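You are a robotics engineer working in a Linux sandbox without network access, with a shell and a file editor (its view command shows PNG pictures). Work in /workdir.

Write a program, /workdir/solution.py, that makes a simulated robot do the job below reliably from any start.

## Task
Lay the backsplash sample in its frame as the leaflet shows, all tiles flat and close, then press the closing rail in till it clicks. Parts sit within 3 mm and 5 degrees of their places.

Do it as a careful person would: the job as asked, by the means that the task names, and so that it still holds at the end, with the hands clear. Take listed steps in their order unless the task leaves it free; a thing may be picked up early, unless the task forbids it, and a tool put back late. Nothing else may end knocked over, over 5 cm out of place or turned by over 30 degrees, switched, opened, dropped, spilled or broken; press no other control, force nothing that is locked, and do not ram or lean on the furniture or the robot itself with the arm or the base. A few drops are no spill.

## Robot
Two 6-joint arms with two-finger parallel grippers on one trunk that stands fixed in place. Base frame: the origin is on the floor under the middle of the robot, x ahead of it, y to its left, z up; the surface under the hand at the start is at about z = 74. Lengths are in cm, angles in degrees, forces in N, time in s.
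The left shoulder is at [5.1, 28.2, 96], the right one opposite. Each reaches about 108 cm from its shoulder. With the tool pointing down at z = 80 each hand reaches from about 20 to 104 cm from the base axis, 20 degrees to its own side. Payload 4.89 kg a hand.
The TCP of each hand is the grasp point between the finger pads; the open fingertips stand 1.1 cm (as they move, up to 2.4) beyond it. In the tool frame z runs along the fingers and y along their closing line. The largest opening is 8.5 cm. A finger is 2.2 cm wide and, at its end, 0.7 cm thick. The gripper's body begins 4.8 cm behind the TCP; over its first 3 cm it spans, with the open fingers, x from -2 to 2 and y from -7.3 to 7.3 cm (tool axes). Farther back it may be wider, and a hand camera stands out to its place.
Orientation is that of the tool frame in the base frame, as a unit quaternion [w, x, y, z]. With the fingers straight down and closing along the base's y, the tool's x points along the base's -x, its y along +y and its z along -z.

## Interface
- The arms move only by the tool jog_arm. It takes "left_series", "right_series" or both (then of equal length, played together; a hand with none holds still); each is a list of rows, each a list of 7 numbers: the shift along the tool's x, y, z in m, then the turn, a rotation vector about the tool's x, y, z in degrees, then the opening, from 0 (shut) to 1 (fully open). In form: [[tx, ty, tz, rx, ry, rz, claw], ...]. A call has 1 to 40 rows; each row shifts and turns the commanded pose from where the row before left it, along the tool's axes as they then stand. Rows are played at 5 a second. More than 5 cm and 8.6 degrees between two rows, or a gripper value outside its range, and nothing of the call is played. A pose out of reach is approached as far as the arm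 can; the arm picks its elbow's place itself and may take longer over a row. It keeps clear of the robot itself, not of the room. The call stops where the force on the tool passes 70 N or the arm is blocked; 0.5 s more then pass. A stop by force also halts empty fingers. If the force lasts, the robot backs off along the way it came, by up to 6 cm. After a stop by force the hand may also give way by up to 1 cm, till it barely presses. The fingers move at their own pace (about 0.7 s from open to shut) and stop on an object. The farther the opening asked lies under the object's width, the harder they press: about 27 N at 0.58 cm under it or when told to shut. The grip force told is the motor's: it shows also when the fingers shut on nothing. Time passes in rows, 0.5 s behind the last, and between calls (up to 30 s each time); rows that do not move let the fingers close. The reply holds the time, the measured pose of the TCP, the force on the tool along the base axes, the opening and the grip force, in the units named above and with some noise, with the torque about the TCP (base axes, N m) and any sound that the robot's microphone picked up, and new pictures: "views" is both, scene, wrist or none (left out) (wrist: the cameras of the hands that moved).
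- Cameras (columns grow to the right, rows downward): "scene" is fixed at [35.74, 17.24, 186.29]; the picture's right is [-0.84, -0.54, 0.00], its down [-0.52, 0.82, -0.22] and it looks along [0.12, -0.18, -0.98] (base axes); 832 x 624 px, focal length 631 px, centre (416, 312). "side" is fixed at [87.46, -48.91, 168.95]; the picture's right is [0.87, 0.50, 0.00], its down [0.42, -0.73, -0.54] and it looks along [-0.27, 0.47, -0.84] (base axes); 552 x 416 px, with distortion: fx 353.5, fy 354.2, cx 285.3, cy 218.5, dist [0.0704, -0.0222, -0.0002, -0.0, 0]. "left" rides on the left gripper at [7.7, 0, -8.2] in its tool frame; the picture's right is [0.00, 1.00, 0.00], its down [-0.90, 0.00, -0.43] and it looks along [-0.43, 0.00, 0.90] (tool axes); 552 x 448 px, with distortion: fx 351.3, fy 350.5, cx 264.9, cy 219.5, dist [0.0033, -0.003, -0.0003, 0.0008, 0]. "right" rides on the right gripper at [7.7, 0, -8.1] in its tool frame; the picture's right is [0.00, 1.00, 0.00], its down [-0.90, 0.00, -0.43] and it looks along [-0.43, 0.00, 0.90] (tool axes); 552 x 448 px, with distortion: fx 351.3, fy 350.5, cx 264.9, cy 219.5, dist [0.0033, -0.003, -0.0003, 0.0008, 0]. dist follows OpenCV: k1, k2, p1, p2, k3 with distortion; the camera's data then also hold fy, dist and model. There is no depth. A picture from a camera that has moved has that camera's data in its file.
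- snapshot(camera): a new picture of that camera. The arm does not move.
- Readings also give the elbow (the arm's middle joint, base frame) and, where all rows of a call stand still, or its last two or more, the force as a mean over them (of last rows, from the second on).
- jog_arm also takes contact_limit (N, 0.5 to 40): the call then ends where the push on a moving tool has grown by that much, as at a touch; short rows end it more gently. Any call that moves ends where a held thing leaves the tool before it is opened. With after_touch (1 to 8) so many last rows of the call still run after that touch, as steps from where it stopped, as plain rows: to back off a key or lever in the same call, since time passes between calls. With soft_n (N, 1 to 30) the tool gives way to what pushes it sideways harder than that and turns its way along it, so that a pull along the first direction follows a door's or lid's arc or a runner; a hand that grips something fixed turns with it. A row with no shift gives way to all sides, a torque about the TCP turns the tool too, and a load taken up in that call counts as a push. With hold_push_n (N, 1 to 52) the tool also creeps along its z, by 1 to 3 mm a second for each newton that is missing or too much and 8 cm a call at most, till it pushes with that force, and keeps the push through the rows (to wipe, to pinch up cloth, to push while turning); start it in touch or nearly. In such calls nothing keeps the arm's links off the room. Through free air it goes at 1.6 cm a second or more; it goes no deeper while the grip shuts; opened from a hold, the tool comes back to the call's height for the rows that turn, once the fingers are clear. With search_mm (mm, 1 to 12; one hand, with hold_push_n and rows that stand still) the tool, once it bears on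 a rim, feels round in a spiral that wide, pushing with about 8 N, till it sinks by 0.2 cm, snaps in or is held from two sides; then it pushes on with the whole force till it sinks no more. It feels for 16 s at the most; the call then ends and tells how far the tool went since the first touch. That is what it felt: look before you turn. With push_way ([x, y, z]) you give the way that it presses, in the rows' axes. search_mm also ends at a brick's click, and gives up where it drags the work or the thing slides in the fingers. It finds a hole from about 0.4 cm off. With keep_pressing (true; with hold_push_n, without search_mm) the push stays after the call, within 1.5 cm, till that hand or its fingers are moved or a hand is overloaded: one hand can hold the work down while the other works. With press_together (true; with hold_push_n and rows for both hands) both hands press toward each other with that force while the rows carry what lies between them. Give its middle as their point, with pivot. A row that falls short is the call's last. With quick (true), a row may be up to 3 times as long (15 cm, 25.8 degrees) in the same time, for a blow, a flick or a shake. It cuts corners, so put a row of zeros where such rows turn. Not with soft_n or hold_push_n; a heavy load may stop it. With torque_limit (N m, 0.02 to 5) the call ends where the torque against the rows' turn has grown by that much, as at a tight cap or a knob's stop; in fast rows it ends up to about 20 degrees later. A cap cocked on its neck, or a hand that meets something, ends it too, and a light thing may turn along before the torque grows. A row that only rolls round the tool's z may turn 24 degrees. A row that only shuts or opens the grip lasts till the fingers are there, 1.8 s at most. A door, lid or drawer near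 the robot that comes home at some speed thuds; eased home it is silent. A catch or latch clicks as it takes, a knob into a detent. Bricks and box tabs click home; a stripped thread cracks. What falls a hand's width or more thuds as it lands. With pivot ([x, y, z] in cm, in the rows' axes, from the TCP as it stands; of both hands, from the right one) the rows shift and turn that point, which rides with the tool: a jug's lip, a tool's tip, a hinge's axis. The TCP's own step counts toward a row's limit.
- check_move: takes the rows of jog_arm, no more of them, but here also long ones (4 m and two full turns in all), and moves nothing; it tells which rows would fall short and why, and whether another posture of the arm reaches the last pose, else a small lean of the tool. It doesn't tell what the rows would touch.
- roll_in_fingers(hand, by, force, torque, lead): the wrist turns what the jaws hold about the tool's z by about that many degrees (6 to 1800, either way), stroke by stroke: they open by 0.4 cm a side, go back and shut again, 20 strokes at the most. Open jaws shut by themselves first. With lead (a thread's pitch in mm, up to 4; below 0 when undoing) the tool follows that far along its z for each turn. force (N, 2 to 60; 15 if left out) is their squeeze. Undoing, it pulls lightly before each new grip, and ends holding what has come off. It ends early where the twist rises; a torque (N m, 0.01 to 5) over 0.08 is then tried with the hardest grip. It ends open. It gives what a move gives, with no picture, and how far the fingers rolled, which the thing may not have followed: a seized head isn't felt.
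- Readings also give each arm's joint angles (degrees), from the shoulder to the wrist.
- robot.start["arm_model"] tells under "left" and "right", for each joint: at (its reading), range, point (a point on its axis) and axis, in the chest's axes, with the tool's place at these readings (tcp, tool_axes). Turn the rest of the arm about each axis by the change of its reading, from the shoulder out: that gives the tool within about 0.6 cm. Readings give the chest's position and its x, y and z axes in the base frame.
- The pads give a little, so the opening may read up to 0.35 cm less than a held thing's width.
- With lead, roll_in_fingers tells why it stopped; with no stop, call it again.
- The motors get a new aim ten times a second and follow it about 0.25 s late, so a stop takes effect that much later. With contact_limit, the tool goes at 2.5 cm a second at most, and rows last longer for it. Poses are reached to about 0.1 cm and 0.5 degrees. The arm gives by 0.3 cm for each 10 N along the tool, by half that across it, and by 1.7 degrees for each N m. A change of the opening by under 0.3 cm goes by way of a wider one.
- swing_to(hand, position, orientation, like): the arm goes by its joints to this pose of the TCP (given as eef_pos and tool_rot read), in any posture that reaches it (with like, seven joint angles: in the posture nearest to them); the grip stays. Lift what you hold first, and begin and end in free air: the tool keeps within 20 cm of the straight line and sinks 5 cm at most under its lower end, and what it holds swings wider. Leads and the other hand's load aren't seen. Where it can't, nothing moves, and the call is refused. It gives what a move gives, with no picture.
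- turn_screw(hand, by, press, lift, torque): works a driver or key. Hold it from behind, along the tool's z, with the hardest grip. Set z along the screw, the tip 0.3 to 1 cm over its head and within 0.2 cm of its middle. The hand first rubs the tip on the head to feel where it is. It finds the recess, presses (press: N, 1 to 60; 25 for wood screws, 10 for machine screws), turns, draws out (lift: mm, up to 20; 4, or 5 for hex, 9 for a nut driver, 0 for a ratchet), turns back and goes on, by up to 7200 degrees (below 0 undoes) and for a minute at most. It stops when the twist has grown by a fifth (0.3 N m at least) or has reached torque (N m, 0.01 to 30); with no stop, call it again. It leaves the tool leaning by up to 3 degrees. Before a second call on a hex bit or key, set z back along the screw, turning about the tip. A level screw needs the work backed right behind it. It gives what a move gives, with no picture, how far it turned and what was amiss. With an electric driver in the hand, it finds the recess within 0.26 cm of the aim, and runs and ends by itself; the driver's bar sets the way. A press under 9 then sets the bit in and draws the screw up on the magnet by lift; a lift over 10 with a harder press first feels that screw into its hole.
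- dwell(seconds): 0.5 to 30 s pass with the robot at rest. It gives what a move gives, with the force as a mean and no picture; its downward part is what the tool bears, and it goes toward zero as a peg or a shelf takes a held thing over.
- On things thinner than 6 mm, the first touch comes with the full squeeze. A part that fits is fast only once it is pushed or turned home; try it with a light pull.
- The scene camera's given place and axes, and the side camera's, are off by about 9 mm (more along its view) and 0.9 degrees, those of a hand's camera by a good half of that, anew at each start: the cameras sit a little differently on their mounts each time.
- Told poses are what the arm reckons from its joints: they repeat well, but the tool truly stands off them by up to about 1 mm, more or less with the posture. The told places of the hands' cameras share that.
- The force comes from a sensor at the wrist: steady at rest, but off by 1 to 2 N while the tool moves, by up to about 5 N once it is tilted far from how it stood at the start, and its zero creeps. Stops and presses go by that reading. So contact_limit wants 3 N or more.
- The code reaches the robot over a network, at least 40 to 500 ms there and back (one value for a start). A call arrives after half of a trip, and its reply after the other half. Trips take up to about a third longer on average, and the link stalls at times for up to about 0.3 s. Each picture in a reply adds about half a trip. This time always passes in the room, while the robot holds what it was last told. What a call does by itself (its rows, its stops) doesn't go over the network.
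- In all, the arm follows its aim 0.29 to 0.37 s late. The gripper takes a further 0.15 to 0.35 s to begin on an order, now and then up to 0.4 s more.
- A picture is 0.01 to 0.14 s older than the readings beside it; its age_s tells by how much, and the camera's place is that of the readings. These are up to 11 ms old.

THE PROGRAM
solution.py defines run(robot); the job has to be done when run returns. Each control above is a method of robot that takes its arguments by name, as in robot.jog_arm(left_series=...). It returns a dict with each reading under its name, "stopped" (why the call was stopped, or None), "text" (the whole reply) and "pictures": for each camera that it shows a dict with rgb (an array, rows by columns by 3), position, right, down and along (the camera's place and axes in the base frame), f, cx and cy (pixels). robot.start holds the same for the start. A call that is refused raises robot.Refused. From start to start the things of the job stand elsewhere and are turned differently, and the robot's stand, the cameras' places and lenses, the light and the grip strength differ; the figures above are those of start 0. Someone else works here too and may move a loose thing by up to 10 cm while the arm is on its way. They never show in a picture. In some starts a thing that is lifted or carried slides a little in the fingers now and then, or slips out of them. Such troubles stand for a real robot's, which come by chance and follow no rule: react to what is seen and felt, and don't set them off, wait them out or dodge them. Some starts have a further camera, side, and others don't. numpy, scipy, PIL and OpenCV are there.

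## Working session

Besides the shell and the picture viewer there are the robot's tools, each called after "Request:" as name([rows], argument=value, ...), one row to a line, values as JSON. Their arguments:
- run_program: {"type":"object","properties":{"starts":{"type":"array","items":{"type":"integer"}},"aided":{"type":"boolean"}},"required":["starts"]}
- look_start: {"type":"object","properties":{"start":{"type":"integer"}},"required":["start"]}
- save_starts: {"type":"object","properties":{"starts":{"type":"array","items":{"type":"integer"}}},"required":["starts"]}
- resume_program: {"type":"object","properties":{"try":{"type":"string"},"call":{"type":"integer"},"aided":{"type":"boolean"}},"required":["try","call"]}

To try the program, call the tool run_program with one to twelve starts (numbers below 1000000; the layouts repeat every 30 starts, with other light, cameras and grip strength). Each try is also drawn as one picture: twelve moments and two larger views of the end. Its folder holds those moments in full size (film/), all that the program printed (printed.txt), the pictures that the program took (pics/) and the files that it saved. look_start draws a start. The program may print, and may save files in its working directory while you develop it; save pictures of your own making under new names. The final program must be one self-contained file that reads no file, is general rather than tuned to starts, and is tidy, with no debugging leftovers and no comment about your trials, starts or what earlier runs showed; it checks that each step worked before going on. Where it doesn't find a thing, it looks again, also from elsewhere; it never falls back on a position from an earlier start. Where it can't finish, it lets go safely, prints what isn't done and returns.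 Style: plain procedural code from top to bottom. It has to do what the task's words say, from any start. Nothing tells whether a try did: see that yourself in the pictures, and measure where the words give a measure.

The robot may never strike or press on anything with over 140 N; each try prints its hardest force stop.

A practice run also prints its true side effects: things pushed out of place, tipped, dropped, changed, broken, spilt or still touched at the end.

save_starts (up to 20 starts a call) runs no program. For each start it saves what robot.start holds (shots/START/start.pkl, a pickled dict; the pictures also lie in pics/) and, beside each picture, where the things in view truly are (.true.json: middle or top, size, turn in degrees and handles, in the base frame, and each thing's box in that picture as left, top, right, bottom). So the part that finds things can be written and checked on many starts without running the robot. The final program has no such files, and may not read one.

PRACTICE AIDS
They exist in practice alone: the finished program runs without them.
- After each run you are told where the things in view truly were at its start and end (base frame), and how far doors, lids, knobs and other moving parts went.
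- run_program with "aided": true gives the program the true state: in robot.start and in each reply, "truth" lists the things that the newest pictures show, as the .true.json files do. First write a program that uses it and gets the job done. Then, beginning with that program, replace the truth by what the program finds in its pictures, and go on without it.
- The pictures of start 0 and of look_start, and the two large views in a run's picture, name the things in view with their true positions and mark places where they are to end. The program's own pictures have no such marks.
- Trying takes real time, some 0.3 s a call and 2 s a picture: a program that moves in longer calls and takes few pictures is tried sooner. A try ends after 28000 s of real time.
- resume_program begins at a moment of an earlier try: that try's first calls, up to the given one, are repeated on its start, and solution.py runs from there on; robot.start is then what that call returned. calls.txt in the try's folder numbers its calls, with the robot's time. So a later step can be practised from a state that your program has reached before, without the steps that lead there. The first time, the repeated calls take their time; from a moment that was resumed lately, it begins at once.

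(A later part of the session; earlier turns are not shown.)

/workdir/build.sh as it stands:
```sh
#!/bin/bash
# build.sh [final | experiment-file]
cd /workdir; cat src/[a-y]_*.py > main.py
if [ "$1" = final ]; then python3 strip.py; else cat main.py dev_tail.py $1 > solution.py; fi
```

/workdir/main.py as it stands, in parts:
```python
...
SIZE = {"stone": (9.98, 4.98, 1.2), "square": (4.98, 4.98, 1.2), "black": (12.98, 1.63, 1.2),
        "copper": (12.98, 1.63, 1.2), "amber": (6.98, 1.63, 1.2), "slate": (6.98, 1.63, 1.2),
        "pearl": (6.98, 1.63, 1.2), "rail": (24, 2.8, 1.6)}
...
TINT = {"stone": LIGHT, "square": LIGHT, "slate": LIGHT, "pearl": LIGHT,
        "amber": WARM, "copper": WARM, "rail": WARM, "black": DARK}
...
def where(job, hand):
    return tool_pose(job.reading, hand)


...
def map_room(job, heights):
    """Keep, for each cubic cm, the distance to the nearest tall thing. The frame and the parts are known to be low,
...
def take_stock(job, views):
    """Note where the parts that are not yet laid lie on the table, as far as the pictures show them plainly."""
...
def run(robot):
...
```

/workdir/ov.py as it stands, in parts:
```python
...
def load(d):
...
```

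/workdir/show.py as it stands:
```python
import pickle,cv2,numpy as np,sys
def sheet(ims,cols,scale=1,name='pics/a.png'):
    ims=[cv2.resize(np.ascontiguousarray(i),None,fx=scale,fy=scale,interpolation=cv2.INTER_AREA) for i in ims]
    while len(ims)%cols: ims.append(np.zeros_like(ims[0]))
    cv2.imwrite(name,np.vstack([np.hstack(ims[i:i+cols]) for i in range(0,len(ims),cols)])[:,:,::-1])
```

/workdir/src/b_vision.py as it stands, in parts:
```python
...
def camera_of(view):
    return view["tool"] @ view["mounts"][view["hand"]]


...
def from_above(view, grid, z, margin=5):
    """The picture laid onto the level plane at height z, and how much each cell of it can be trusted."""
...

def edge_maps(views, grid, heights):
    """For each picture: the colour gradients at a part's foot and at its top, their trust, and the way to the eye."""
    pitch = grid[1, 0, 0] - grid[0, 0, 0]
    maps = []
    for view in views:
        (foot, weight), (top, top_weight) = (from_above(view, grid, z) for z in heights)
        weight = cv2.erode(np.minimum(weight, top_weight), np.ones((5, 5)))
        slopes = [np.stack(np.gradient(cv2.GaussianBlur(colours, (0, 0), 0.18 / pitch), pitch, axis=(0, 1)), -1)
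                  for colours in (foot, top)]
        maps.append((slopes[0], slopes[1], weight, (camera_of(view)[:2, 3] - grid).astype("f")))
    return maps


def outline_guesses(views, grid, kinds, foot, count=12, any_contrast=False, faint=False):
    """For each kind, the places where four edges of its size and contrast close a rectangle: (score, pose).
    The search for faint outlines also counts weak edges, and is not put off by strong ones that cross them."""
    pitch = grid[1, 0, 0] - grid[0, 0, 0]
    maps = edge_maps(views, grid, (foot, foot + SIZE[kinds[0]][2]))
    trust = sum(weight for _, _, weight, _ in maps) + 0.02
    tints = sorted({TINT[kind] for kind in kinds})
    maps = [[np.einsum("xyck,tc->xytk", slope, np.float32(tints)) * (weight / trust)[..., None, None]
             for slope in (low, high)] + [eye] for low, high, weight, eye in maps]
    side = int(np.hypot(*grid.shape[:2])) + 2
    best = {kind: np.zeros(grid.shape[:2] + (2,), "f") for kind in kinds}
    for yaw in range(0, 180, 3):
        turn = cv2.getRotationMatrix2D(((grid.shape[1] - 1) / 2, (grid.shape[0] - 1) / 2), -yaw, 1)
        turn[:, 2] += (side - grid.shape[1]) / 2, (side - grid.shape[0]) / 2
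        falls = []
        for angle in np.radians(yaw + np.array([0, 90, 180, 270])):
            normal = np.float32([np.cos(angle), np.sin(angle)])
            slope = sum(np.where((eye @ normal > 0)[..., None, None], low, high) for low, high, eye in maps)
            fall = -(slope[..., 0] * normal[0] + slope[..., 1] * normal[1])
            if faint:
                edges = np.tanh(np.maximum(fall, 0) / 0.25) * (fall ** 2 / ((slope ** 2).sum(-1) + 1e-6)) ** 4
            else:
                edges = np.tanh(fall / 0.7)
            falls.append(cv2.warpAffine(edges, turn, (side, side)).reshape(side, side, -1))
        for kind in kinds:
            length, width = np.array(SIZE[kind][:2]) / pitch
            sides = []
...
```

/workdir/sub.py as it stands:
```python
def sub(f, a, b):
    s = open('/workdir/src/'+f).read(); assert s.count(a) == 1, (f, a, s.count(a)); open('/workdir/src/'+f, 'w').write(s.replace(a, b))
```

View /workdir/pics/a.png

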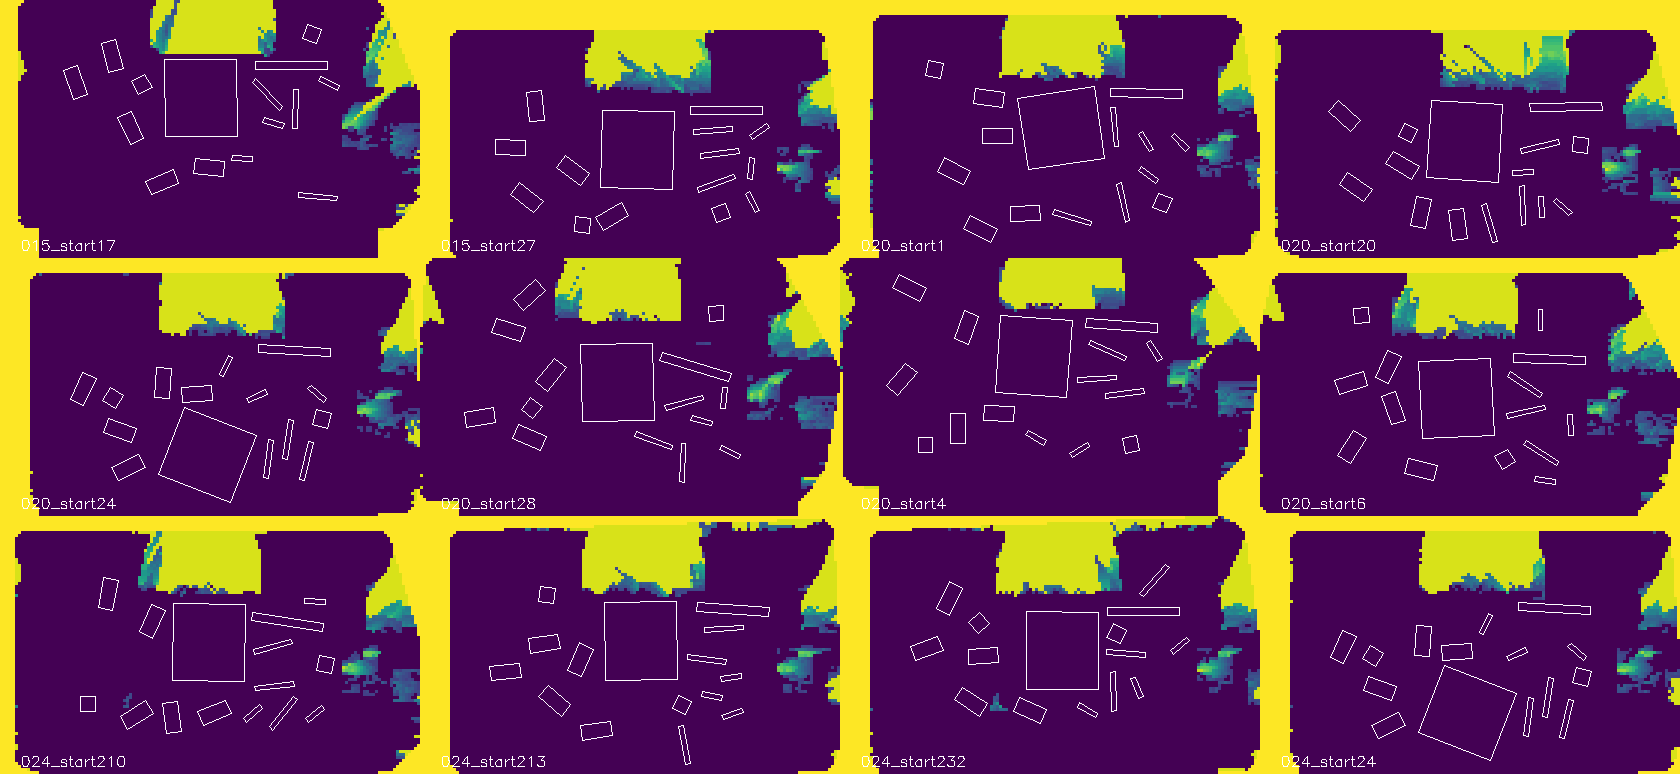

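Request:
run_program(starts=[213,231,302,303,305,307,309,310,311,315,316,318], aided=true)

```text
start 213: the simulator could not run this start; take another

start 231: the simulator could not run this start; take another

start 302: the simulator could not run this start; take another

start 303: the simulator could not run this start; take another

start 305: the simulator could not run this start; take another

start 307: the simulator could not run this start; take another

start 309: the simulator could not run this start; take another

start 310: the simulator could not run this start; take another

start 311: the simulator could not run this start; take another

start 315: the simulator could not run this start; take another

start 316: the simulator could not run this start; take another

start 318: the simulator could not run this start; take another
```

```bash
cd /workdir; df -h . /tmp | cat; free -m; ps aux --sort=-%cpu | head -6 | cut -c1-160; python3 -c "import ast;ast.parse(open('solution.py').read());print('compiles')"; ls -d runs/025* 2>/dev/null; du -sh runs
```

```text
Filesystem      Size  Used Avail Use% Mounted on
/dev/vda        252G  3.6G   78G   5% /
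/dev/vda        252G  3.6G   78G   5% /
               total        used        free      shared  buff/cache   available
Mem:            3984         321        3718          13         137        3663
Swap:              0           0           0
USER       PID %CPU %MEM    VSZ   RSS TTY      STAT START   TIME COMMAND
root      9001  0.4  0.0      0     0 ?        I    18:52   0:00 [kdamond.0]
root         1  0.2  0.3  67652 14628 ?        S<Ll 07:31   1:59 /process_api --firecracker-init --addr 0.0.0.0:2024 --max-ws-buffer-size 32768 --block-local-co
root      8044  0.0  0.0      0     0 ?        I    18:37   0:00 [kworker/1:0-cgroup_pidlist_destroy]
root      8042  0.0  0.0      0     0 ?        I    18:37   0:00 [kworker/0:2-events]
compiles
runs/025_start213
runs/025_start231
runs/025_start302
runs/025_start303
runs/025_start305
runs/025_start307
runs/025_start309
runs/025_start310
runs/025_start311
runs/025_start315
runs/025_start316
runs/025_start318
1.4G	runs
```

```bash
cd /workdir && ls -la runs/025_start213 runs/025_start318; tail -n 3 runs/025_start213/*.txt
```

```text
runs/025_start213:
total 96
drwxr-xr-x  4 agent agent  4096 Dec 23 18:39 .
drwxr-xr-x 70 agent agent  4096 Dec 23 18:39 ..
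drwxr-xr-x  2 agent agent  4096 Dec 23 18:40 .link
-rw-r--r--  1 agent agent   232 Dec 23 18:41 notes.txt
drwxr-xr-x  2 agent agent  4096 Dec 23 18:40 pics
-rw-r--r--  1 agent agent     0 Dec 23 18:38 printed.txt
-rw-r--r--  1 agent agent 77348 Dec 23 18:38 solution.py

runs/025_start318:
total 96
drwxr-xr-x  4 agent agent  4096 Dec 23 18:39 .
drwxr-xr-x 70 agent agent  4096 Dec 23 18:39 ..
drwxr-xr-x  2 agent agent  4096 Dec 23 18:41 .link
-rw-r--r--  1 agent agent   236 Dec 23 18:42 notes.txt
drwxr-xr-x  2 agent agent  4096 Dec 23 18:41 pics
-rw-r--r--  1 agent agent     0 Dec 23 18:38 printed.txt
-rw-r--r--  1 agent agent 77348 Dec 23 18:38 solution.py
==> runs/025_start213/notes.txt <==
#40 t64 calibrated right [-0.89 -0.84 86.66] [ 0.63 -0.05 -0.09 -0.1   0.28  0.55] 0.83 0.45 0.49 0.5
#49 t91 calibrated left [-0.05 -0.01  0.08] [-0.31 -0.23  0.04 -0.13  0.13 -0.02] 0.9
#49 t91 room

==> runs/025_start213/printed.txt <==
```

Request:
run_program(starts=[231], aided=true)

```text
start 231: the program ran to its end; ended at 804 s after 368 calls; force stops 0; side effects: none; picture: runs/026_start231/film.png
truly, at the start (base frame, cm): sample frame middle [76.0, -2.0, 75.3], turned -90.0 degrees; stone tile middle [95.9, 25.8, 74.6], turned -40.0 degrees; stone tile middle [56.8, 41.5, 74.6], turned 83.0 degrees; black strip middle [57.1, -21.0, 74.6], turned -170.0 degrees; amber strip middle [69.8, -24.9, 74.6], turned -25.0 degrees; slate strip middle [44.0, -43.1, 74.6], turned -79.0 degrees; black strip middle [52.0, 1.6, 74.6], turned -153.0 degrees; copper strip middle [55.6, -31.3, 74.6], turned 93.0 degrees; pearl strip middle [77.4, -38.6, 74.6], turned -45.0 degrees; square stone tile middle [84.9, 18.8, 74.6], turned 19.0 degrees; stone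 tile middle [56.5, 17.0, 74.6], turned -74.0 degrees; square stone tile middle [97.2, -31.5, 74.6], turned -33.0 degrees; stone tile middle [86.7, 43.3, 74.6], turned 41.0 degrees; stone tile middle [70.9, 21.0, 74.6], turned -65.0 degrees; closing rail middle [87.2, -31.6, 75.9], turned -93.0 degrees; drilled stile middle [68.6, -52.5, 85.4], turned -90.0 degrees
truly, at the end (base frame, cm): sample frame middle [76.0, -2.0, 75.3], turned -90.0 degrees; stone tile middle [83.5, -7.0, 76.0], turned 90.0 degrees; stone tile middle [68.6, 3.1, 76.0], turned -90.0 degrees; black strip middle [78.6, -5.5, 76.0], turned -90.0 degrees; amber strip middle [80.2, -8.5, 76.0], turned 89.0 degrees; slate strip middle [78.6, 4.5, 76.0], turned -90.0 degrees; black strip middle [80.3, 1.5, 76.0], turned 90.0 degrees; copper strip middle [77.0, 1.5, 76.0], turned 90.0 degrees; pearl strip middle [76.9, -8.5, 76.0], turned 90.0 degrees; square stone tile middle [73.5, 5.6, 76.0], turned -90.0 degrees; stone tile middle [73.6, -1.9, 76.0], turned -90.0 degrees; square stone tile middle [73.6, -9.4, 76.0], turned 0.0 degrees; stone tile middle [68.6, -6.9, 76.0], turned 90.0 degrees; stone tile middle [83.6, 3.0, 76.0], turned -90.0 degrees; closing rail middle [64.5, -2.0, 75.8], turned 90.0 degrees; drilled stile middle [68.6, -52.5, 85.4], turned -90.0 degrees
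All tiles are laid and the rail has clicked in.
```

```bash
cd /workdir && python3 - <<'E'
from sub import sub
f='b_vision.py'
s=open('src/'+f).read()
a=s.index('def edge_maps('); b=s.index('def outline_guesses(')
sub(f,s[a:b],'''def edge_maps(views, grid, heights, tints):
    """The pictures' mean gradients in each tint, at the height of a part's top. And for each picture: the cells that
    it shows, what changes there at the height of the part's foot, and the way to the eye."""
    pitch = grid[1, 0, 0] - grid[0, 0, 0]
    tops, trust, feet = 0, 0.02, []
    for view in views:
        (foot, weight), (top, top_weight) = (from_above(view, grid, z) for z in heights)
        weight = cv2.erode(np.minimum(weight, top_weight), np.ones((5, 5)))[..., None, None]
        foot, top = (cv2.GaussianBlur(colours, (0, 0), 0.18 / pitch) @ np.float32(tints).T for colours in (foot, top))
        foot, top = (weight * np.stack(np.gradient(shades, pitch, axis=(0, 1)), -1) for shades in (foot, top))
        tops, trust = tops + top, trust + weight
        for seen in ndimage.find_objects(np.uint8(weight[..., 0, 0] > 0)):
            feet.append((seen, foot[seen] - top[seen], np.float32(camera_of(view)[:2, 3] - grid[seen])))
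    for seen, change, _ in feet:
        change /= trust[seen]
    return tops / trust, feet


''')
sub(f,'''    maps = edge_maps(views, grid, (foot, foot + SIZE[kinds[0]][2]))
    trust = sum(weight for _, _, weight, _ in maps) + 0.02
    tints = sorted({TINT[kind] for kind in kinds})
    maps = [[np.einsum("xyck,tc->xytk", slope, np.float32(tints)) * (weight / trust)[..., None, None]
             for slope in (low, high)] + [eye] for low, high, weight, eye in maps]
''','''    tints = sorted({TINT[kind] for kind in kinds})
    tops, feet = edge_maps(views, grid, (foot, foot + SIZE[kinds[0]][2]), tints)
''')
sub(f,'''            normal = np.float32([np.cos(angle), np.sin(angle)])
            slope = sum(np.where((eye @ normal > 0)[..., None, None], low, high) for low, high, eye in maps)
''','''            normal, slope = np.float32([np.cos(angle), np.sin(angle)]), tops.copy()
            for seen, change, eye in feet:
                slope[seen] += change * (eye @ normal > 0)[..., None, None]
''')
E
./build.sh; python3 t47.py 026_start231; python3 - <<'E'
import numpy as np; print(np.__version__)
E
```

```text
import 91.18359375
views 160.84375 14
frame peak 8 MB 0.5s rss 164 max 164
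heights peak 37 MB 18.5s rss 166 max 191
room peak 42 MB 0.2s rss 191 max 218
stock peak 112 MB 35.5s rss 227 max 271
[('black', np.float64(1.088)), ('slate', np.float64(1.061)), ('amber', np.float64(1.048)), ('copper', np.float64(1.033)), ('pearl', np.float64(1.006)), ('stone', np.float64(1.004)), ('stone', np.float64(0.989)), ('stone', np.float64(0.964)), ('black', np.float64(0.953)), ('stone', np.float64(0.911)), ('square', np.float64(0.909)), ('stone', np.float64(0.882)), ('square', np.float64(0.872)), ('rail', np.float64(0.807))]
faint peak 62 MB 9.3s rss 228 max 271
2.3.5
```

```bash
cd /workdir && cat > t48.py <<'E'
from ov import *
import main,cProfile,pstats
main.note=lambda *a,**k:None
calls,notes,T,view=load(sys.argv[1]); n=[n for n in notes if 'rated' in n][0]; V=[view(i,n['mounts']) for i in n['views']]
job=SimpleNamespace(frame=n['frame'],laid=[],loose=[],missed=[]); map_room(job,[n for n in notes if 'heights' in n][0]['heights'])
cProfile.run('take_stock(job,V)','/tmp/p'); pstats.Stats('/tmp/p').sort_stats('tottime').print_stats(7)
E
python3 t48.py 026_start231 | tail -14 | cut -c1-150
```

```text
   Ordered by: internal time
   List reduced from 242 to 7 due to restriction <7>

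   ncalls  tottime  percall  cumtime  percall filename:lineno(function)
        2   11.047    5.523   25.726   12.863 /workdir/main.py:466(outline_guesses)
     2880    5.730    0.002    5.730    0.002 {warpAffine}
     1920    3.274    0.002    3.274    0.002 {blur}
     5265    1.975    0.000    1.975    0.000 {method 'reduce' of 'numpy.ufunc' objects}
    12390    1.250    0.000    1.496    0.000 /workdir/main.py:170(project)
    31952    0.508    0.000    0.508    0.000 {built-in method numpy.asanyarray}
       70    0.398    0.006    2.410    0.034 /workdir/main.py:383(from_above)
```

Request:
run_program(starts=[213,302,303,305,307,309,310,311,315,316], aided=true)

```text
start 213: the program ran to its end; ended at 909 s after 400 calls; force stops 0; side effects: none; picture: runs/027_start213/film.png
truly, at the start (base frame, cm): sample frame middle [67.8, -4.0, 75.3], turned -89.0 degrees; stone tile middle [47.9, 24.6, 74.6], turned 50.0 degrees; stone tile middle [37.9, 10.7, 74.6], turned 99.0 degrees; black strip middle [33.2, -18.6, 74.6], turned 10.0 degrees; amber strip middle [55.6, -34.2, 74.6], turned -82.0 degrees; slate strip middle [43.5, -34.7, 74.6], turned -71.0 degrees; black strip middle [61.7, -26.1, 74.6], turned 82.0 degrees; copper strip middle [71.9, -31.8, 74.6], turned 94.0 degrees; pearl strip middle [49.4, -27.8, 74.6], turned 79.0 degrees; square stone tile middle [83.2, 27.1, 74.6], turned -97.0 degrees; stone tile middle [61.6, 16.0, 74.6], turned -24.0 degrees; square stone tile middle [46.5, -17.8, 74.6], turned 66.0 degrees; stone tile middle [66.9, 28.1, 74.6], turned -81.0 degrees; stone tile middle [57.5, 41.0, 74.6], turned -84.0 degrees; closing rail middle [78.3, -34.8, 75.9], turned -94.0 degrees; drilled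 stile middle [58.6, -52.5, 85.4], turned -90.0 degrees
truly, at the end (base frame, cm): sample frame middle [67.8, -4.0, 75.3], turned -89.0 degrees; stone tile middle [60.4, 0.9, 76.0], turned -89.0 degrees; stone tile middle [65.4, -4.0, 76.0], turned 91.0 degrees; black strip middle [70.5, -7.6, 76.0], turned 91.0 degrees; amber strip middle [72.2, -10.5, 76.0], turned 91.0 degrees; slate strip middle [70.3, 2.5, 76.0], turned -89.0 degrees; black strip middle [72.0, -0.4, 76.0], turned -89.0 degrees; copper strip middle [68.7, -0.5, 76.0], turned 91.0 degrees; pearl strip middle [68.9, -10.6, 76.0], turned 91.0 degrees; square stone tile middle [65.6, -11.5, 76.0], turned 1.0 degrees; stone tile middle [75.3, 1.1, 76.0], turned -89.0 degrees; square stone tile middle [65.3, 3.5, 76.0], turned 1.0 degrees; stone tile middle [75.5, -8.9, 76.0], turned 91.0 degrees; stone tile middle [60.5, -9.1, 76.0], turned -89.0 degrees; closing rail middle [56.3, -4.2, 75.8], turned -89.0 degrees; drilled stile middle [58.6, -52.5, 85.4], turned -90.0 degrees
Looking for the black part.
All tiles are laid and the rail has clicked in.

start 302: the program ran to its end; ended at 918 s after 356 calls; force stops 0; side effects: none; picture: runs/027_start302/film.png
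truly, at the start (base frame, cm): sample frame middle [70.8, 6.1, 75.3], turned -88.0 degrees; stone tile middle [61.2, 25.0, 74.6], turned -89.0 degrees; stone tile middle [62.4, 39.8, 74.6], turned -96.0 degrees; black strip middle [52.4, -16.9, 74.6], turned -33.0 degrees; amber strip middle [61.3, -34.7, 74.6], turned -173.0 degrees; slate strip middle [45.7, 8.3, 74.6], turned 168.0 degrees; black strip middle [71.9, -16.3, 74.6], turned -110.0 degrees; copper strip middle [61.2, -21.1, 74.6], turned -87.0 degrees; pearl strip middle [43.6, -26.7, 74.6], turned -28.0 degrees; square stone tile middle [43.4, 37.4, 74.6], turned -91.0 degrees; stone tile middle [72.3, 26.7, 74.6], turned 14.0 degrees; square stone tile middle [76.4, -37.9, 74.6], turned -20.0 degrees; stone tile middle [53.0, 28.1, 74.6], turned -90.0 degrees; stone tile middle [87.9, 35.5, 74.6], turned 58.0 degrees; closing rail middle [82.6, -22.8, 75.9], turned -90.0 degrees; drilled stile middle [63.6, -42.5, 85.4], turned -90.0 degrees
truly, at the end (base frame, cm): sample frame middle [70.8, 6.1, 75.3], turned -88.0 degrees; stone tile middle [78.5, 1.4, 76.0], turned 92.0 degrees; stone tile middle [63.3, 10.9, 76.0], turned 91.0 degrees; black strip middle [73.5, 2.6, 76.0], turned 92.0 degrees; amber strip middle [75.2, -0.3, 76.0], turned -88.0 degrees; slate strip middle [73.2, 12.7, 76.0], turned 92.0 degrees; black strip middle [75.0, 9.7, 76.0], turned 92.0 degrees; copper strip middle [71.7, 9.6, 76.0], turned 92.0 degrees; pearl strip middle [72.0, -0.4, 76.0], turned 92.0 degrees; square stone tile middle [68.2, 13.6, 76.0], turned -178.0 degrees; stone tile middle [78.2, 11.3, 76.0], turned -88.0 degrees; square stone tile middle [68.7, -1.4, 76.0], turned 1.0 degrees; stone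 tile middle [68.5, 6.1, 76.0], turned -88.0 degrees; stone tile middle [63.5, 0.9, 76.0], turned 92.0 degrees; closing rail middle [59.3, 5.8, 75.8], turned 92.0 degrees; drilled stile middle [63.6, -42.5, 85.4], turned -90.0 degrees
All tiles are laid and the rail has clicked in.

start 303: the program ran to its end; ended at 876 s after 390 calls; force stops 0; side effects: none; picture: runs/027_start303/film.png
truly, at the start (base frame, cm): sample frame middle [67.8, -4.0, 75.3], turned -89.0 degrees; stone tile middle [47.9, 24.6, 74.6], turned 50.0 degrees; stone tile middle [37.9, 10.7, 74.6], turned 99.0 degrees; black strip middle [33.2, -18.6, 74.6], turned 10.0 degrees; amber strip middle [55.6, -34.2, 74.6], turned -82.0 degrees; slate strip middle [43.5, -34.7, 74.6], turned -71.0 degrees; black strip middle [61.7, -26.1, 74.6], turned 82.0 degrees; copper strip middle [71.9, -31.8, 74.6], turned 94.0 degrees; pearl strip middle [49.4, -27.8, 74.6], turned 79.0 degrees; square stone tile middle [83.2, 27.1, 74.6], turned -97.0 degrees; stone tile middle [61.6, 16.0, 74.6], turned -24.0 degrees; square stone tile middle [46.5, -17.8, 74.6], turned 66.0 degrees; stone tile middle [66.9, 28.1, 74.6], turned -81.0 degrees; stone tile middle [57.5, 41.0, 74.6], turned -84.0 degrees; closing rail middle [78.3, -34.8, 75.9], turned -94.0 degrees; drilled stile middle [58.6, -52.5, 85.4], turned -90.0 degrees
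truly, at the end (base frame, cm): sample frame middle [67.8, -4.0, 75.3], turned -89.0 degrees; stone tile middle [60.4, 0.9, 76.0], turned -89.0 degrees; stone tile middle [65.5, -4.0, 76.0], turned 91.0 degrees; black strip middle [70.5, -7.5, 76.0], turned 91.0 degrees; amber strip middle [72.2, -10.5, 76.0], turned 91.0 degrees; slate strip middle [70.4, 2.5, 76.0], turned -89.0 degrees; black strip middle [72.0, -0.4, 76.0], turned -89.0 degrees; copper strip middle [68.7, -0.5, 76.0], turned 91.0 degrees; pearl strip middle [68.9, -10.5, 76.0], turned 91.0 degrees; square stone tile middle [65.6, -11.5, 76.0], turned 1.0 degrees; stone tile middle [75.3, 1.1, 76.0], turned -89.0 degrees; square stone tile middle [65.3, 3.5, 76.0], turned 1.0 degrees; stone tile middle [75.4, -8.9, 76.0], turned 91.0 degrees; stone tile middle [60.5, -9.2, 76.0], turned -89.0 degrees; closing rail middle [56.3, -4.2, 75.8], turned -89.0 degrees; drilled stile middle [58.6, -52.5, 85.4], turned -90.0 degrees
Looking for the black part.
All tiles are laid and the rail has clicked in.

start 305: the program ran to its end; ended at 861 s after 358 calls; force stops 0; side effects: none; picture: runs/027_start305/film.png
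truly, at the start (base frame, cm): sample frame middle [70.4, 8.2, 75.3], turned -80.0 degrees; stone tile middle [49.0, 30.7, 74.6], turned -120.0 degrees; stone tile middle [57.1, 52.3, 74.6], turned -72.0 degrees; black strip middle [48.7, 3.0, 74.6], turned 106.0 degrees; amber strip middle [56.4, -31.4, 74.6], turned -175.0 degrees; slate strip middle [73.1, -33.1, 74.6], turned 132.0 degrees; black strip middle [73.1, -18.8, 74.6], turned -121.0 degrees; copper strip middle [64.8, -15.1, 74.6], turned -81.0 degrees; pearl strip middle [45.6, -11.2, 74.6], turned -124.0 degrees; square stone tile middle [83.7, 46.7, 74.6], turned -80.0 degrees; stone tile middle [71.3, 30.5, 74.6], turned 0.0 degrees; square stone tile middle [55.4, -20.2, 74.6], turned 149.0 degrees; stone tile middle [70.9, 43.4, 74.6], turned -53.0 degrees; stone tile middle [86.6, 32.6, 74.6], turned 178.0 degrees; closing rail middle [82.0, -26.9, 75.9], turned -83.0 degrees; drilled stile middle [63.6, -42.5, 85.4], turned -90.0 degrees
truly, at the end (base frame, cm): sample frame middle [70.4, 8.2, 75.3], turned -80.0 degrees; stone tile middle [68.1, 7.9, 76.0], turned 100.0 degrees; stone tile middle [64.0, 2.1, 76.0], turned -80.0 degrees; black strip middle [74.0, 12.4, 76.0], turned 100.0 degrees; amber strip middle [75.8, 2.5, 76.0], turned -80.0 degrees; slate strip middle [71.9, 15.1, 76.0], turned 100.0 degrees; black strip middle [73.6, 5.2, 76.0], turned 100.0 degrees; copper strip middle [70.8, 11.8, 76.0], turned 100.0 degrees; pearl strip middle [72.5, 1.9, 76.0], turned -80.0 degrees; square stone tile middle [66.8, 15.2, 76.0], turned -170.0 degrees; stone tile middle [77.0, 14.5, 76.0], turned -80.0 degrees; square stone tile middle [69.3, 0.5, 76.0], turned -170.0 degrees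; stone tile middle [62.2, 11.9, 76.0], turned -80.0 degrees; stone tile middle [78.7, 4.7, 76.0], turned -80.0 degrees; closing rail middle [59.1, 6.2, 75.8], turned -80.0 degrees; drilled stile middle [63.6, -42.5, 85.4], turned -90.0 degrees
All tiles are laid and the rail has clicked in.

start 307: the program ran to its end; ended at 843 s after 356 calls; force stops 0; side effects: none; picture: runs/027_start307/film.png
truly, at the start (base frame, cm): sample frame middle [66.4, -5.3, 75.3], turned -92.0 degrees; stone tile middle [41.0, 3.2, 74.6], turned -158.0 degrees; stone tile middle [52.9, 40.9, 74.6], turned -138.0 degrees; black strip middle [47.0, -10.3, 74.6], turned 65.0 degrees; amber strip middle [50.9, -30.2, 74.6], turned 2.0 degrees; slate strip middle [63.9, -34.1, 74.6], turned 88.0 degrees; black strip middle [70.7, -26.7, 74.6], turned -98.0 degrees; copper strip middle [39.7, -43.4, 74.6], turned 128.0 degrees; pearl strip middle [64.7, -43.6, 74.6], turned 63.0 degrees; square stone tile middle [58.1, 25.9, 74.6], turned 150.0 degrees; stone tile middle [70.8, 13.8, 74.6], turned -96.0 degrees; square stone tile middle [60.2, -25.4, 74.6], turned -116.0 degrees; stone tile middle [75.9, 40.4, 74.6], turned 111.0 degrees; stone tile middle [56.9, 14.0, 74.6], turned 1.0 degrees; closing rail middle [76.5, -33.8, 75.9], turned -89.0 degrees; rail holder middle [76.5, -33.8, 74.8], turned -89.0 degrees
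truly, at the end (base frame, cm): sample frame middle [66.4, -5.4, 75.3], turned -92.0 degrees; stone tile middle [64.0, -5.2, 76.0], turned 89.0 degrees; stone tile middle [59.1, -0.1, 76.0], turned 89.0 degrees; black strip middle [68.9, -9.0, 76.0], turned 89.0 degrees; amber strip middle [70.5, -12.0, 76.0], turned 89.0 degrees; slate strip middle [69.2, 1.1, 76.0], turned -91.0 degrees; black strip middle [70.7, -2.0, 76.0], turned 89.0 degrees; copper strip middle [67.4, -1.9, 76.0], turned 88.0 degrees; pearl strip middle [67.2, -12.0, 76.0], turned -91.0 degrees; square stone tile middle [64.1, 2.2, 76.0], turned 88.0 degrees; stone tile middle [74.1, -0.5, 76.0], turned -92.0 degrees; square stone tile middle [63.8, -12.7, 76.0], turned -1.0 degrees; stone tile middle [58.9, -10.2, 76.0], turned -91.0 degrees; stone tile middle [73.8, -10.5, 76.0], turned 89.0 degrees; closing rail middle [54.9, -5.1, 75.8], turned -92.0 degrees; drilled stile middle [58.6, -52.5, 85.4], turned -90.0 degrees
All tiles are laid and the rail has clicked in.

start 309: the program ran to its end; ended at 892 s after 386 calls; force stops 0; side effects: none; picture: runs/027_start309/film.png
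truly, at the start (base frame, cm): sample frame middle [66.9, -4.6, 75.3], turned -86.0 degrees; stone tile middle [38.9, 10.7, 74.6], turned 165.0 degrees; stone tile middle [47.2, 30.4, 74.6], turned 47.0 degrees; black strip middle [54.5, -26.6, 74.6], turned -77.0 degrees; amber strip middle [62.5, -27.4, 74.6], turned 125.0 degrees; slate strip middle [47.4, -22.5, 74.6], turned 83.0 degrees; black strip middle [69.7, -30.9, 74.6], turned -94.0 degrees; copper strip middle [39.9, -31.1, 74.6], turned -122.0 degrees; pearl strip middle [54.8, -40.3, 74.6], turned 83.0 degrees; square stone tile middle [83.0, 23.6, 74.6], turned 82.0 degrees; stone tile middle [82.7, 32.9, 74.6], turned -34.0 degrees; square stone tile middle [70.0, -43.2, 74.6], turned -65.0 degrees; stone tile middle [57.2, 17.1, 74.6], turned 103.0 degrees; stone tile middle [71.1, 16.9, 74.6], turned -54.0 degrees; closing rail middle [77.9, -31.6, 75.9], turned -85.0 degrees; rail holder middle [77.9, -31.6, 74.8], turned -85.0 degrees
truly, at the end (base frame, cm): sample frame middle [66.9, -4.6, 75.3], turned -86.0 degrees; stone tile middle [64.5, -4.7, 76.0], turned 94.0 degrees; stone tile middle [59.2, -0.1, 76.0], turned -86.0 degrees; black strip middle [69.8, -8.0, 76.0], turned 94.0 degrees; amber strip middle [71.6, -10.9, 76.0], turned -86.0 degrees; slate strip middle [69.1, 2.1, 76.0], turned -86.0 degrees; black strip middle [71.0, -0.8, 76.0], turned 94.0 degrees; copper strip middle [67.6, -1.0, 76.0], turned 94.0 degrees; pearl strip middle [68.3, -11.1, 76.0], turned -86.0 degrees; square stone tile middle [64.0, 2.8, 76.0], turned 4.0 degrees; stone tile middle [59.8, -10.0, 76.0], turned 94.0 degrees; square stone tile middle [65.0, -12.2, 76.0], turned 4.0 degrees;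 stone tile middle [74.8, -9.2, 76.0], turned -86.0 degrees; stone tile middle [74.2, 0.9, 76.0], turned -86.0 degrees; closing rail middle [55.5, -5.4, 75.8], turned -86.0 degrees; drilled stile middle [58.6, -52.5, 85.4], turned -90.0 degrees
Looking for the stone part.
Looking for the stone part.
All tiles are laid and the rail has clicked in.

start 310: the program ran to its end; ended at 833 s after 361 calls; force stops 0; side effects: none; picture: runs/027_start310/film.png
truly, at the start (base frame, cm): sample frame middle [65.6, 4.2, 75.3], turned -91.0 degrees; stone tile middle [45.3, 26.1, 74.6], turned 95.0 degrees; stone tile middle [41.6, 10.0, 74.6], turned 29.0 degrees; black strip middle [54.8, -19.3, 74.6], turned 163.0 degrees; amber strip middle [58.1, -34.4, 74.6], turned -157.0 degrees; slate strip middle [69.1, -16.1, 74.6], turned -31.0 degrees; black strip middle [44.2, -5.4, 74.6], turned 47.0 degrees; copper strip middle [39.4, -21.9, 74.6], turned -91.0 degrees; pearl strip middle [49.1, -28.7, 74.6], turned -1.0 degrees; square stone tile middle [67.4, 22.5, 74.6], turned 82.0 degrees; stone tile middle [54.4, 37.5, 74.6], turned 111.0 degrees; square stone tile middle [67.1, -31.7, 74.6], turned 144.0 degrees; stone tile middle [76.1, 42.3, 74.6], turned -103.0 degrees; stone tile middle [76.2, 23.9, 74.6], turned -76.0 degrees; closing rail middle [77.4, -24.1, 75.9], turned -92.0 degrees; drilled stile middle [58.6, -42.5, 85.4], turned -90.0 degrees
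truly, at the end (base frame, cm): sample frame middle [65.6, 4.2, 75.3], turned -91.0 degrees; stone tile middle [63.2, 4.3, 76.0], turned 89.0 degrees; stone tile middle [73.0, -0.9, 76.0], turned 89.0 degrees; black strip middle [68.1, 0.6, 76.0], turned -91.0 degrees; amber strip middle [69.7, -2.4, 76.0], turned -91.0 degrees; slate strip middle [68.3, 10.7, 76.0], turned -91.0 degrees; black strip middle [69.9, 7.7, 76.0], turned -91.0 degrees; copper strip middle [66.6, 7.7, 76.0], turned 89.0 degrees; pearl strip middle [66.4, -2.3, 76.0], turned 89.0 degrees; square stone tile middle [63.4, 11.8, 76.0], turned -1.0 degrees; stone tile middle [58.3, 9.4, 76.0], turned 89.0 degrees; square stone tile middle [63.0, -3.2, 76.0], turned -92.0 degrees; stone tile middle [58.0, -0.6, 76.0], turned -91.0 degrees; stone tile middle [73.2, 9.1, 76.0], turned -91.0 degrees; closing rail middle [54.1, 4.5, 75.8], turned 89.0 degrees; drilled stile middle [58.6, -42.5, 85.4], turned -90.0 degrees
Looking for the copper part.
All tiles are laid and the rail has clicked in.

start 311: the program ran to its end; ended at 879 s after 393 calls; force stops 0; side effects: none; picture: runs/027_start311/film.png
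truly, at the start (base frame, cm): sample frame middle [60.0, 7.0, 75.3], turned -89.0 degrees; stone tile middle [38.0, 12.6, 74.6], turned 47.0 degrees; stone tile middle [56.9, 41.1, 74.6], turned -116.0 degrees; black strip middle [45.2, -15.3, 74.6], turned -28.0 degrees; amber strip middle [47.5, -33.0, 74.6], turned 92.0 degrees; slate strip middle [43.0, -22.8, 74.6], turned 9.0 degrees; black strip middle [60.8, -20.1, 74.6], turned -104.0 degrees; copper strip middle [55.1, -17.3, 74.6], turned -89.0 degrees; pearl strip middle [34.8, -36.5, 74.6], turned -140.0 degrees; square stone tile middle [66.8, 39.5, 74.6], turned 176.0 degrees; stone tile middle [48.2, 27.6, 74.6], turned 5.0 degrees; square stone tile middle [82.7, -31.9, 74.6], turned -167.0 degrees; stone tile middle [65.4, 27.8, 74.6], turned 110.0 degrees; stone tile middle [83.2, 35.1, 74.6], turned 139.0 degrees; closing rail middle [70.4, -24.3, 75.9], turned -106.0 degrees; drilled stile middle [53.6, -42.5, 85.4], turned -90.0 degrees
truly, at the end (base frame, cm): sample frame middle [60.0, 7.0, 75.3], turned -89.0 degrees; stone tile middle [67.7, 2.3, 76.0], turned -89.0 degrees; stone tile middle [52.5, 11.9, 76.0], turned 91.0 degrees; black strip middle [62.7, 3.6, 76.0], turned 91.0 degrees; amber strip middle [64.4, 0.6, 76.0], turned -89.0 degrees; slate strip middle [62.4, 13.6, 76.0], turned -89.0 degrees; black strip middle [64.2, 10.7, 76.0], turned -89.0 degrees; copper strip middle [60.9, 10.6, 76.0], turned 91.0 degrees; pearl strip middle [61.1, 0.5, 76.0], turned -89.0 degrees; square stone tile middle [57.4, 14.5, 76.0], turned 91.0 degrees; stone tile middle [57.6, 7.1, 76.0], turned -89.0 degrees; square stone tile middle [57.8, -0.4, 76.0], turned 1.0 degrees; stone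 tile middle [67.4, 12.3, 76.0], turned 91.0 degrees; stone tile middle [52.7, 1.9, 76.0], turned -89.0 degrees; closing rail middle [48.5, 6.8, 75.8], turned 91.0 degrees; drilled stile middle [53.6, -42.5, 85.4], turned -90.0 degrees
Looking for the stone part.
Looking for the stone part.
All tiles are laid and the rail has clicked in.

start 315: the program ran to its end; ended at 855 s after 378 calls; force stops 0; side effects: none; picture: runs/027_start315/film.png
truly, at the start (base frame, cm): sample frame middle [60.0, 6.2, 75.3], turned -89.0 degrees; stone tile middle [36.3, 14.8, 74.6], turned 12.0 degrees; stone tile middle [49.6, 29.5, 74.6], turned -27.0 degrees; black strip middle [38.1, 1.7, 74.6], turned -16.0 degrees; amber strip middle [53.5, -32.1, 74.6], turned -143.0 degrees; slate strip middle [31.3, -26.5, 74.6], turned 121.0 degrees; black strip middle [64.7, -14.8, 74.6], turned -67.0 degrees; copper strip middle [56.4, -20.9, 74.6], turned -76.0 degrees; pearl strip middle [81.1, -24.6, 74.6], turned -110.0 degrees; square stone tile middle [49.3, 41.2, 74.6], turned 143.0 degrees; stone tile middle [37.0, 44.1, 74.6], turned -6.0 degrees; square stone tile middle [41.3, -26.0, 74.6], turned -58.0 degrees; stone tile middle [62.6, 34.0, 74.6], turned 87.0 degrees; stone tile middle [75.9, 33.1, 74.6], turned -74.0 degrees; closing rail middle [72.6, -22.8, 75.9], turned -90.0 degrees; rail holder middle [72.6, -22.8, 74.8], turned -90.0 degrees
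truly, at the end (base frame, cm): sample frame middle [60.0, 6.2, 75.3], turned -89.0 degrees; stone tile middle [57.6, 6.3, 76.0], turned -89.0 degrees; stone tile middle [52.6, 11.2, 76.0], turned -89.0 degrees; black strip middle [62.6, 2.7, 76.0], turned 91.0 degrees; amber strip middle [64.3, -0.3, 76.0], turned -89.0 degrees; slate strip middle [62.5, 12.7, 76.0], turned 90.0 degrees; black strip middle [64.2, 9.7, 76.0], turned -89.0 degrees; copper strip middle [60.9, 9.7, 76.0], turned -90.0 degrees; pearl strip middle [61.0, -0.3, 76.0], turned -89.0 degrees; square stone tile middle [57.5, 13.7, 76.0], turned 1.0 degrees; stone tile middle [52.6, 1.2, 76.0], turned 91.0 degrees; square stone tile middle [57.6, -1.2, 76.0], turned 1.0 degrees; stone tile middle [67.5, 11.3, 76.0], turned -89.0 degrees; stone tile middle [67.6, 1.3, 76.0], turned 91.0 degrees; closing rail middle [48.5, 6.1, 75.8], turned 91.0 degrees; drilled stile middle [53.6, -42.5, 85.4], turned -90.0 degrees
Looking for the black part.
All tiles are laid and the rail has clicked in.

start 316: the program ran to its end; ended at 848 s after 375 calls; force stops 0; side effects: none; picture: runs/027_start316/film.png
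truly, at the start (base frame, cm): sample frame middle [66.5, -5.2, 75.3], turned -88.0 degrees; stone tile middle [68.7, 31.5, 74.6], turned 59.0 degrees; stone tile middle [52.4, 41.4, 74.6], turned 101.0 degrees; black strip middle [67.4, -21.8, 74.6], turned -177.0 degrees; amber strip middle [88.0, -39.1, 74.6], turned 143.0 degrees; slate strip middle [51.1, -25.1, 74.6], turned -3.0 degrees; black strip middle [39.8, -11.4, 74.6], turned -175.0 degrees; copper strip middle [34.0, -25.8, 74.6], turned 35.0 degrees; pearl strip middle [68.6, -31.1, 74.6], turned 33.0 degrees; square stone tile middle [88.7, 31.3, 74.6], turned -10.0 degrees; stone tile middle [62.4, 15.5, 74.6], turned -86.0 degrees; square stone tile middle [62.8, -41.9, 74.6], turned 144.0 degrees; stone tile middle [52.8, 28.6, 74.6], turned 166.0 degrees; stone tile middle [74.2, 15.4, 74.6], turned -72.0 degrees; closing rail middle [77.6, -32.8, 75.9], turned -90.0 degrees; drilled stile middle [58.6, -52.5, 85.4], turned -90.0 degrees
truly, at the end (base frame, cm): sample frame middle [66.5, -5.3, 75.3], turned -88.0 degrees; stone tile middle [59.0, -0.5, 76.0], turned -88.0 degrees; stone tile middle [59.2, -10.5, 76.0], turned 92.0 degrees; black strip middle [70.6, -1.7, 76.0], turned 92.0 degrees; amber strip middle [71.0, -11.7, 76.0], turned -88.0 degrees; slate strip middle [68.9, 1.3, 76.0], turned -88.0 degrees; black strip middle [69.2, -8.8, 76.0], turned -88.0 degrees; copper strip middle [67.4, -1.7, 76.0], turned -88.0 degrees; pearl strip middle [67.7, -11.8, 76.0], turned 91.0 degrees; square stone tile middle [63.9, 2.1, 76.0], turned -88.0 degrees; stone tile middle [74.2, -10.0, 76.0], turned 92.0 degrees; square stone tile middle [64.4, -12.8, 76.0], turned -88.0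 degrees; stone tile middle [64.2, -5.3, 76.0], turned 92.0 degrees; stone tile middle [73.9, 0.0, 76.0], turned -88.0 degrees; closing rail middle [55.0, -5.7, 75.8], turned -88.0 degrees; drilled stile middle [58.6, -52.5, 85.4], turned -90.0 degrees
Looking for the slate part.
All tiles are laid and the rail has clicked in.
```

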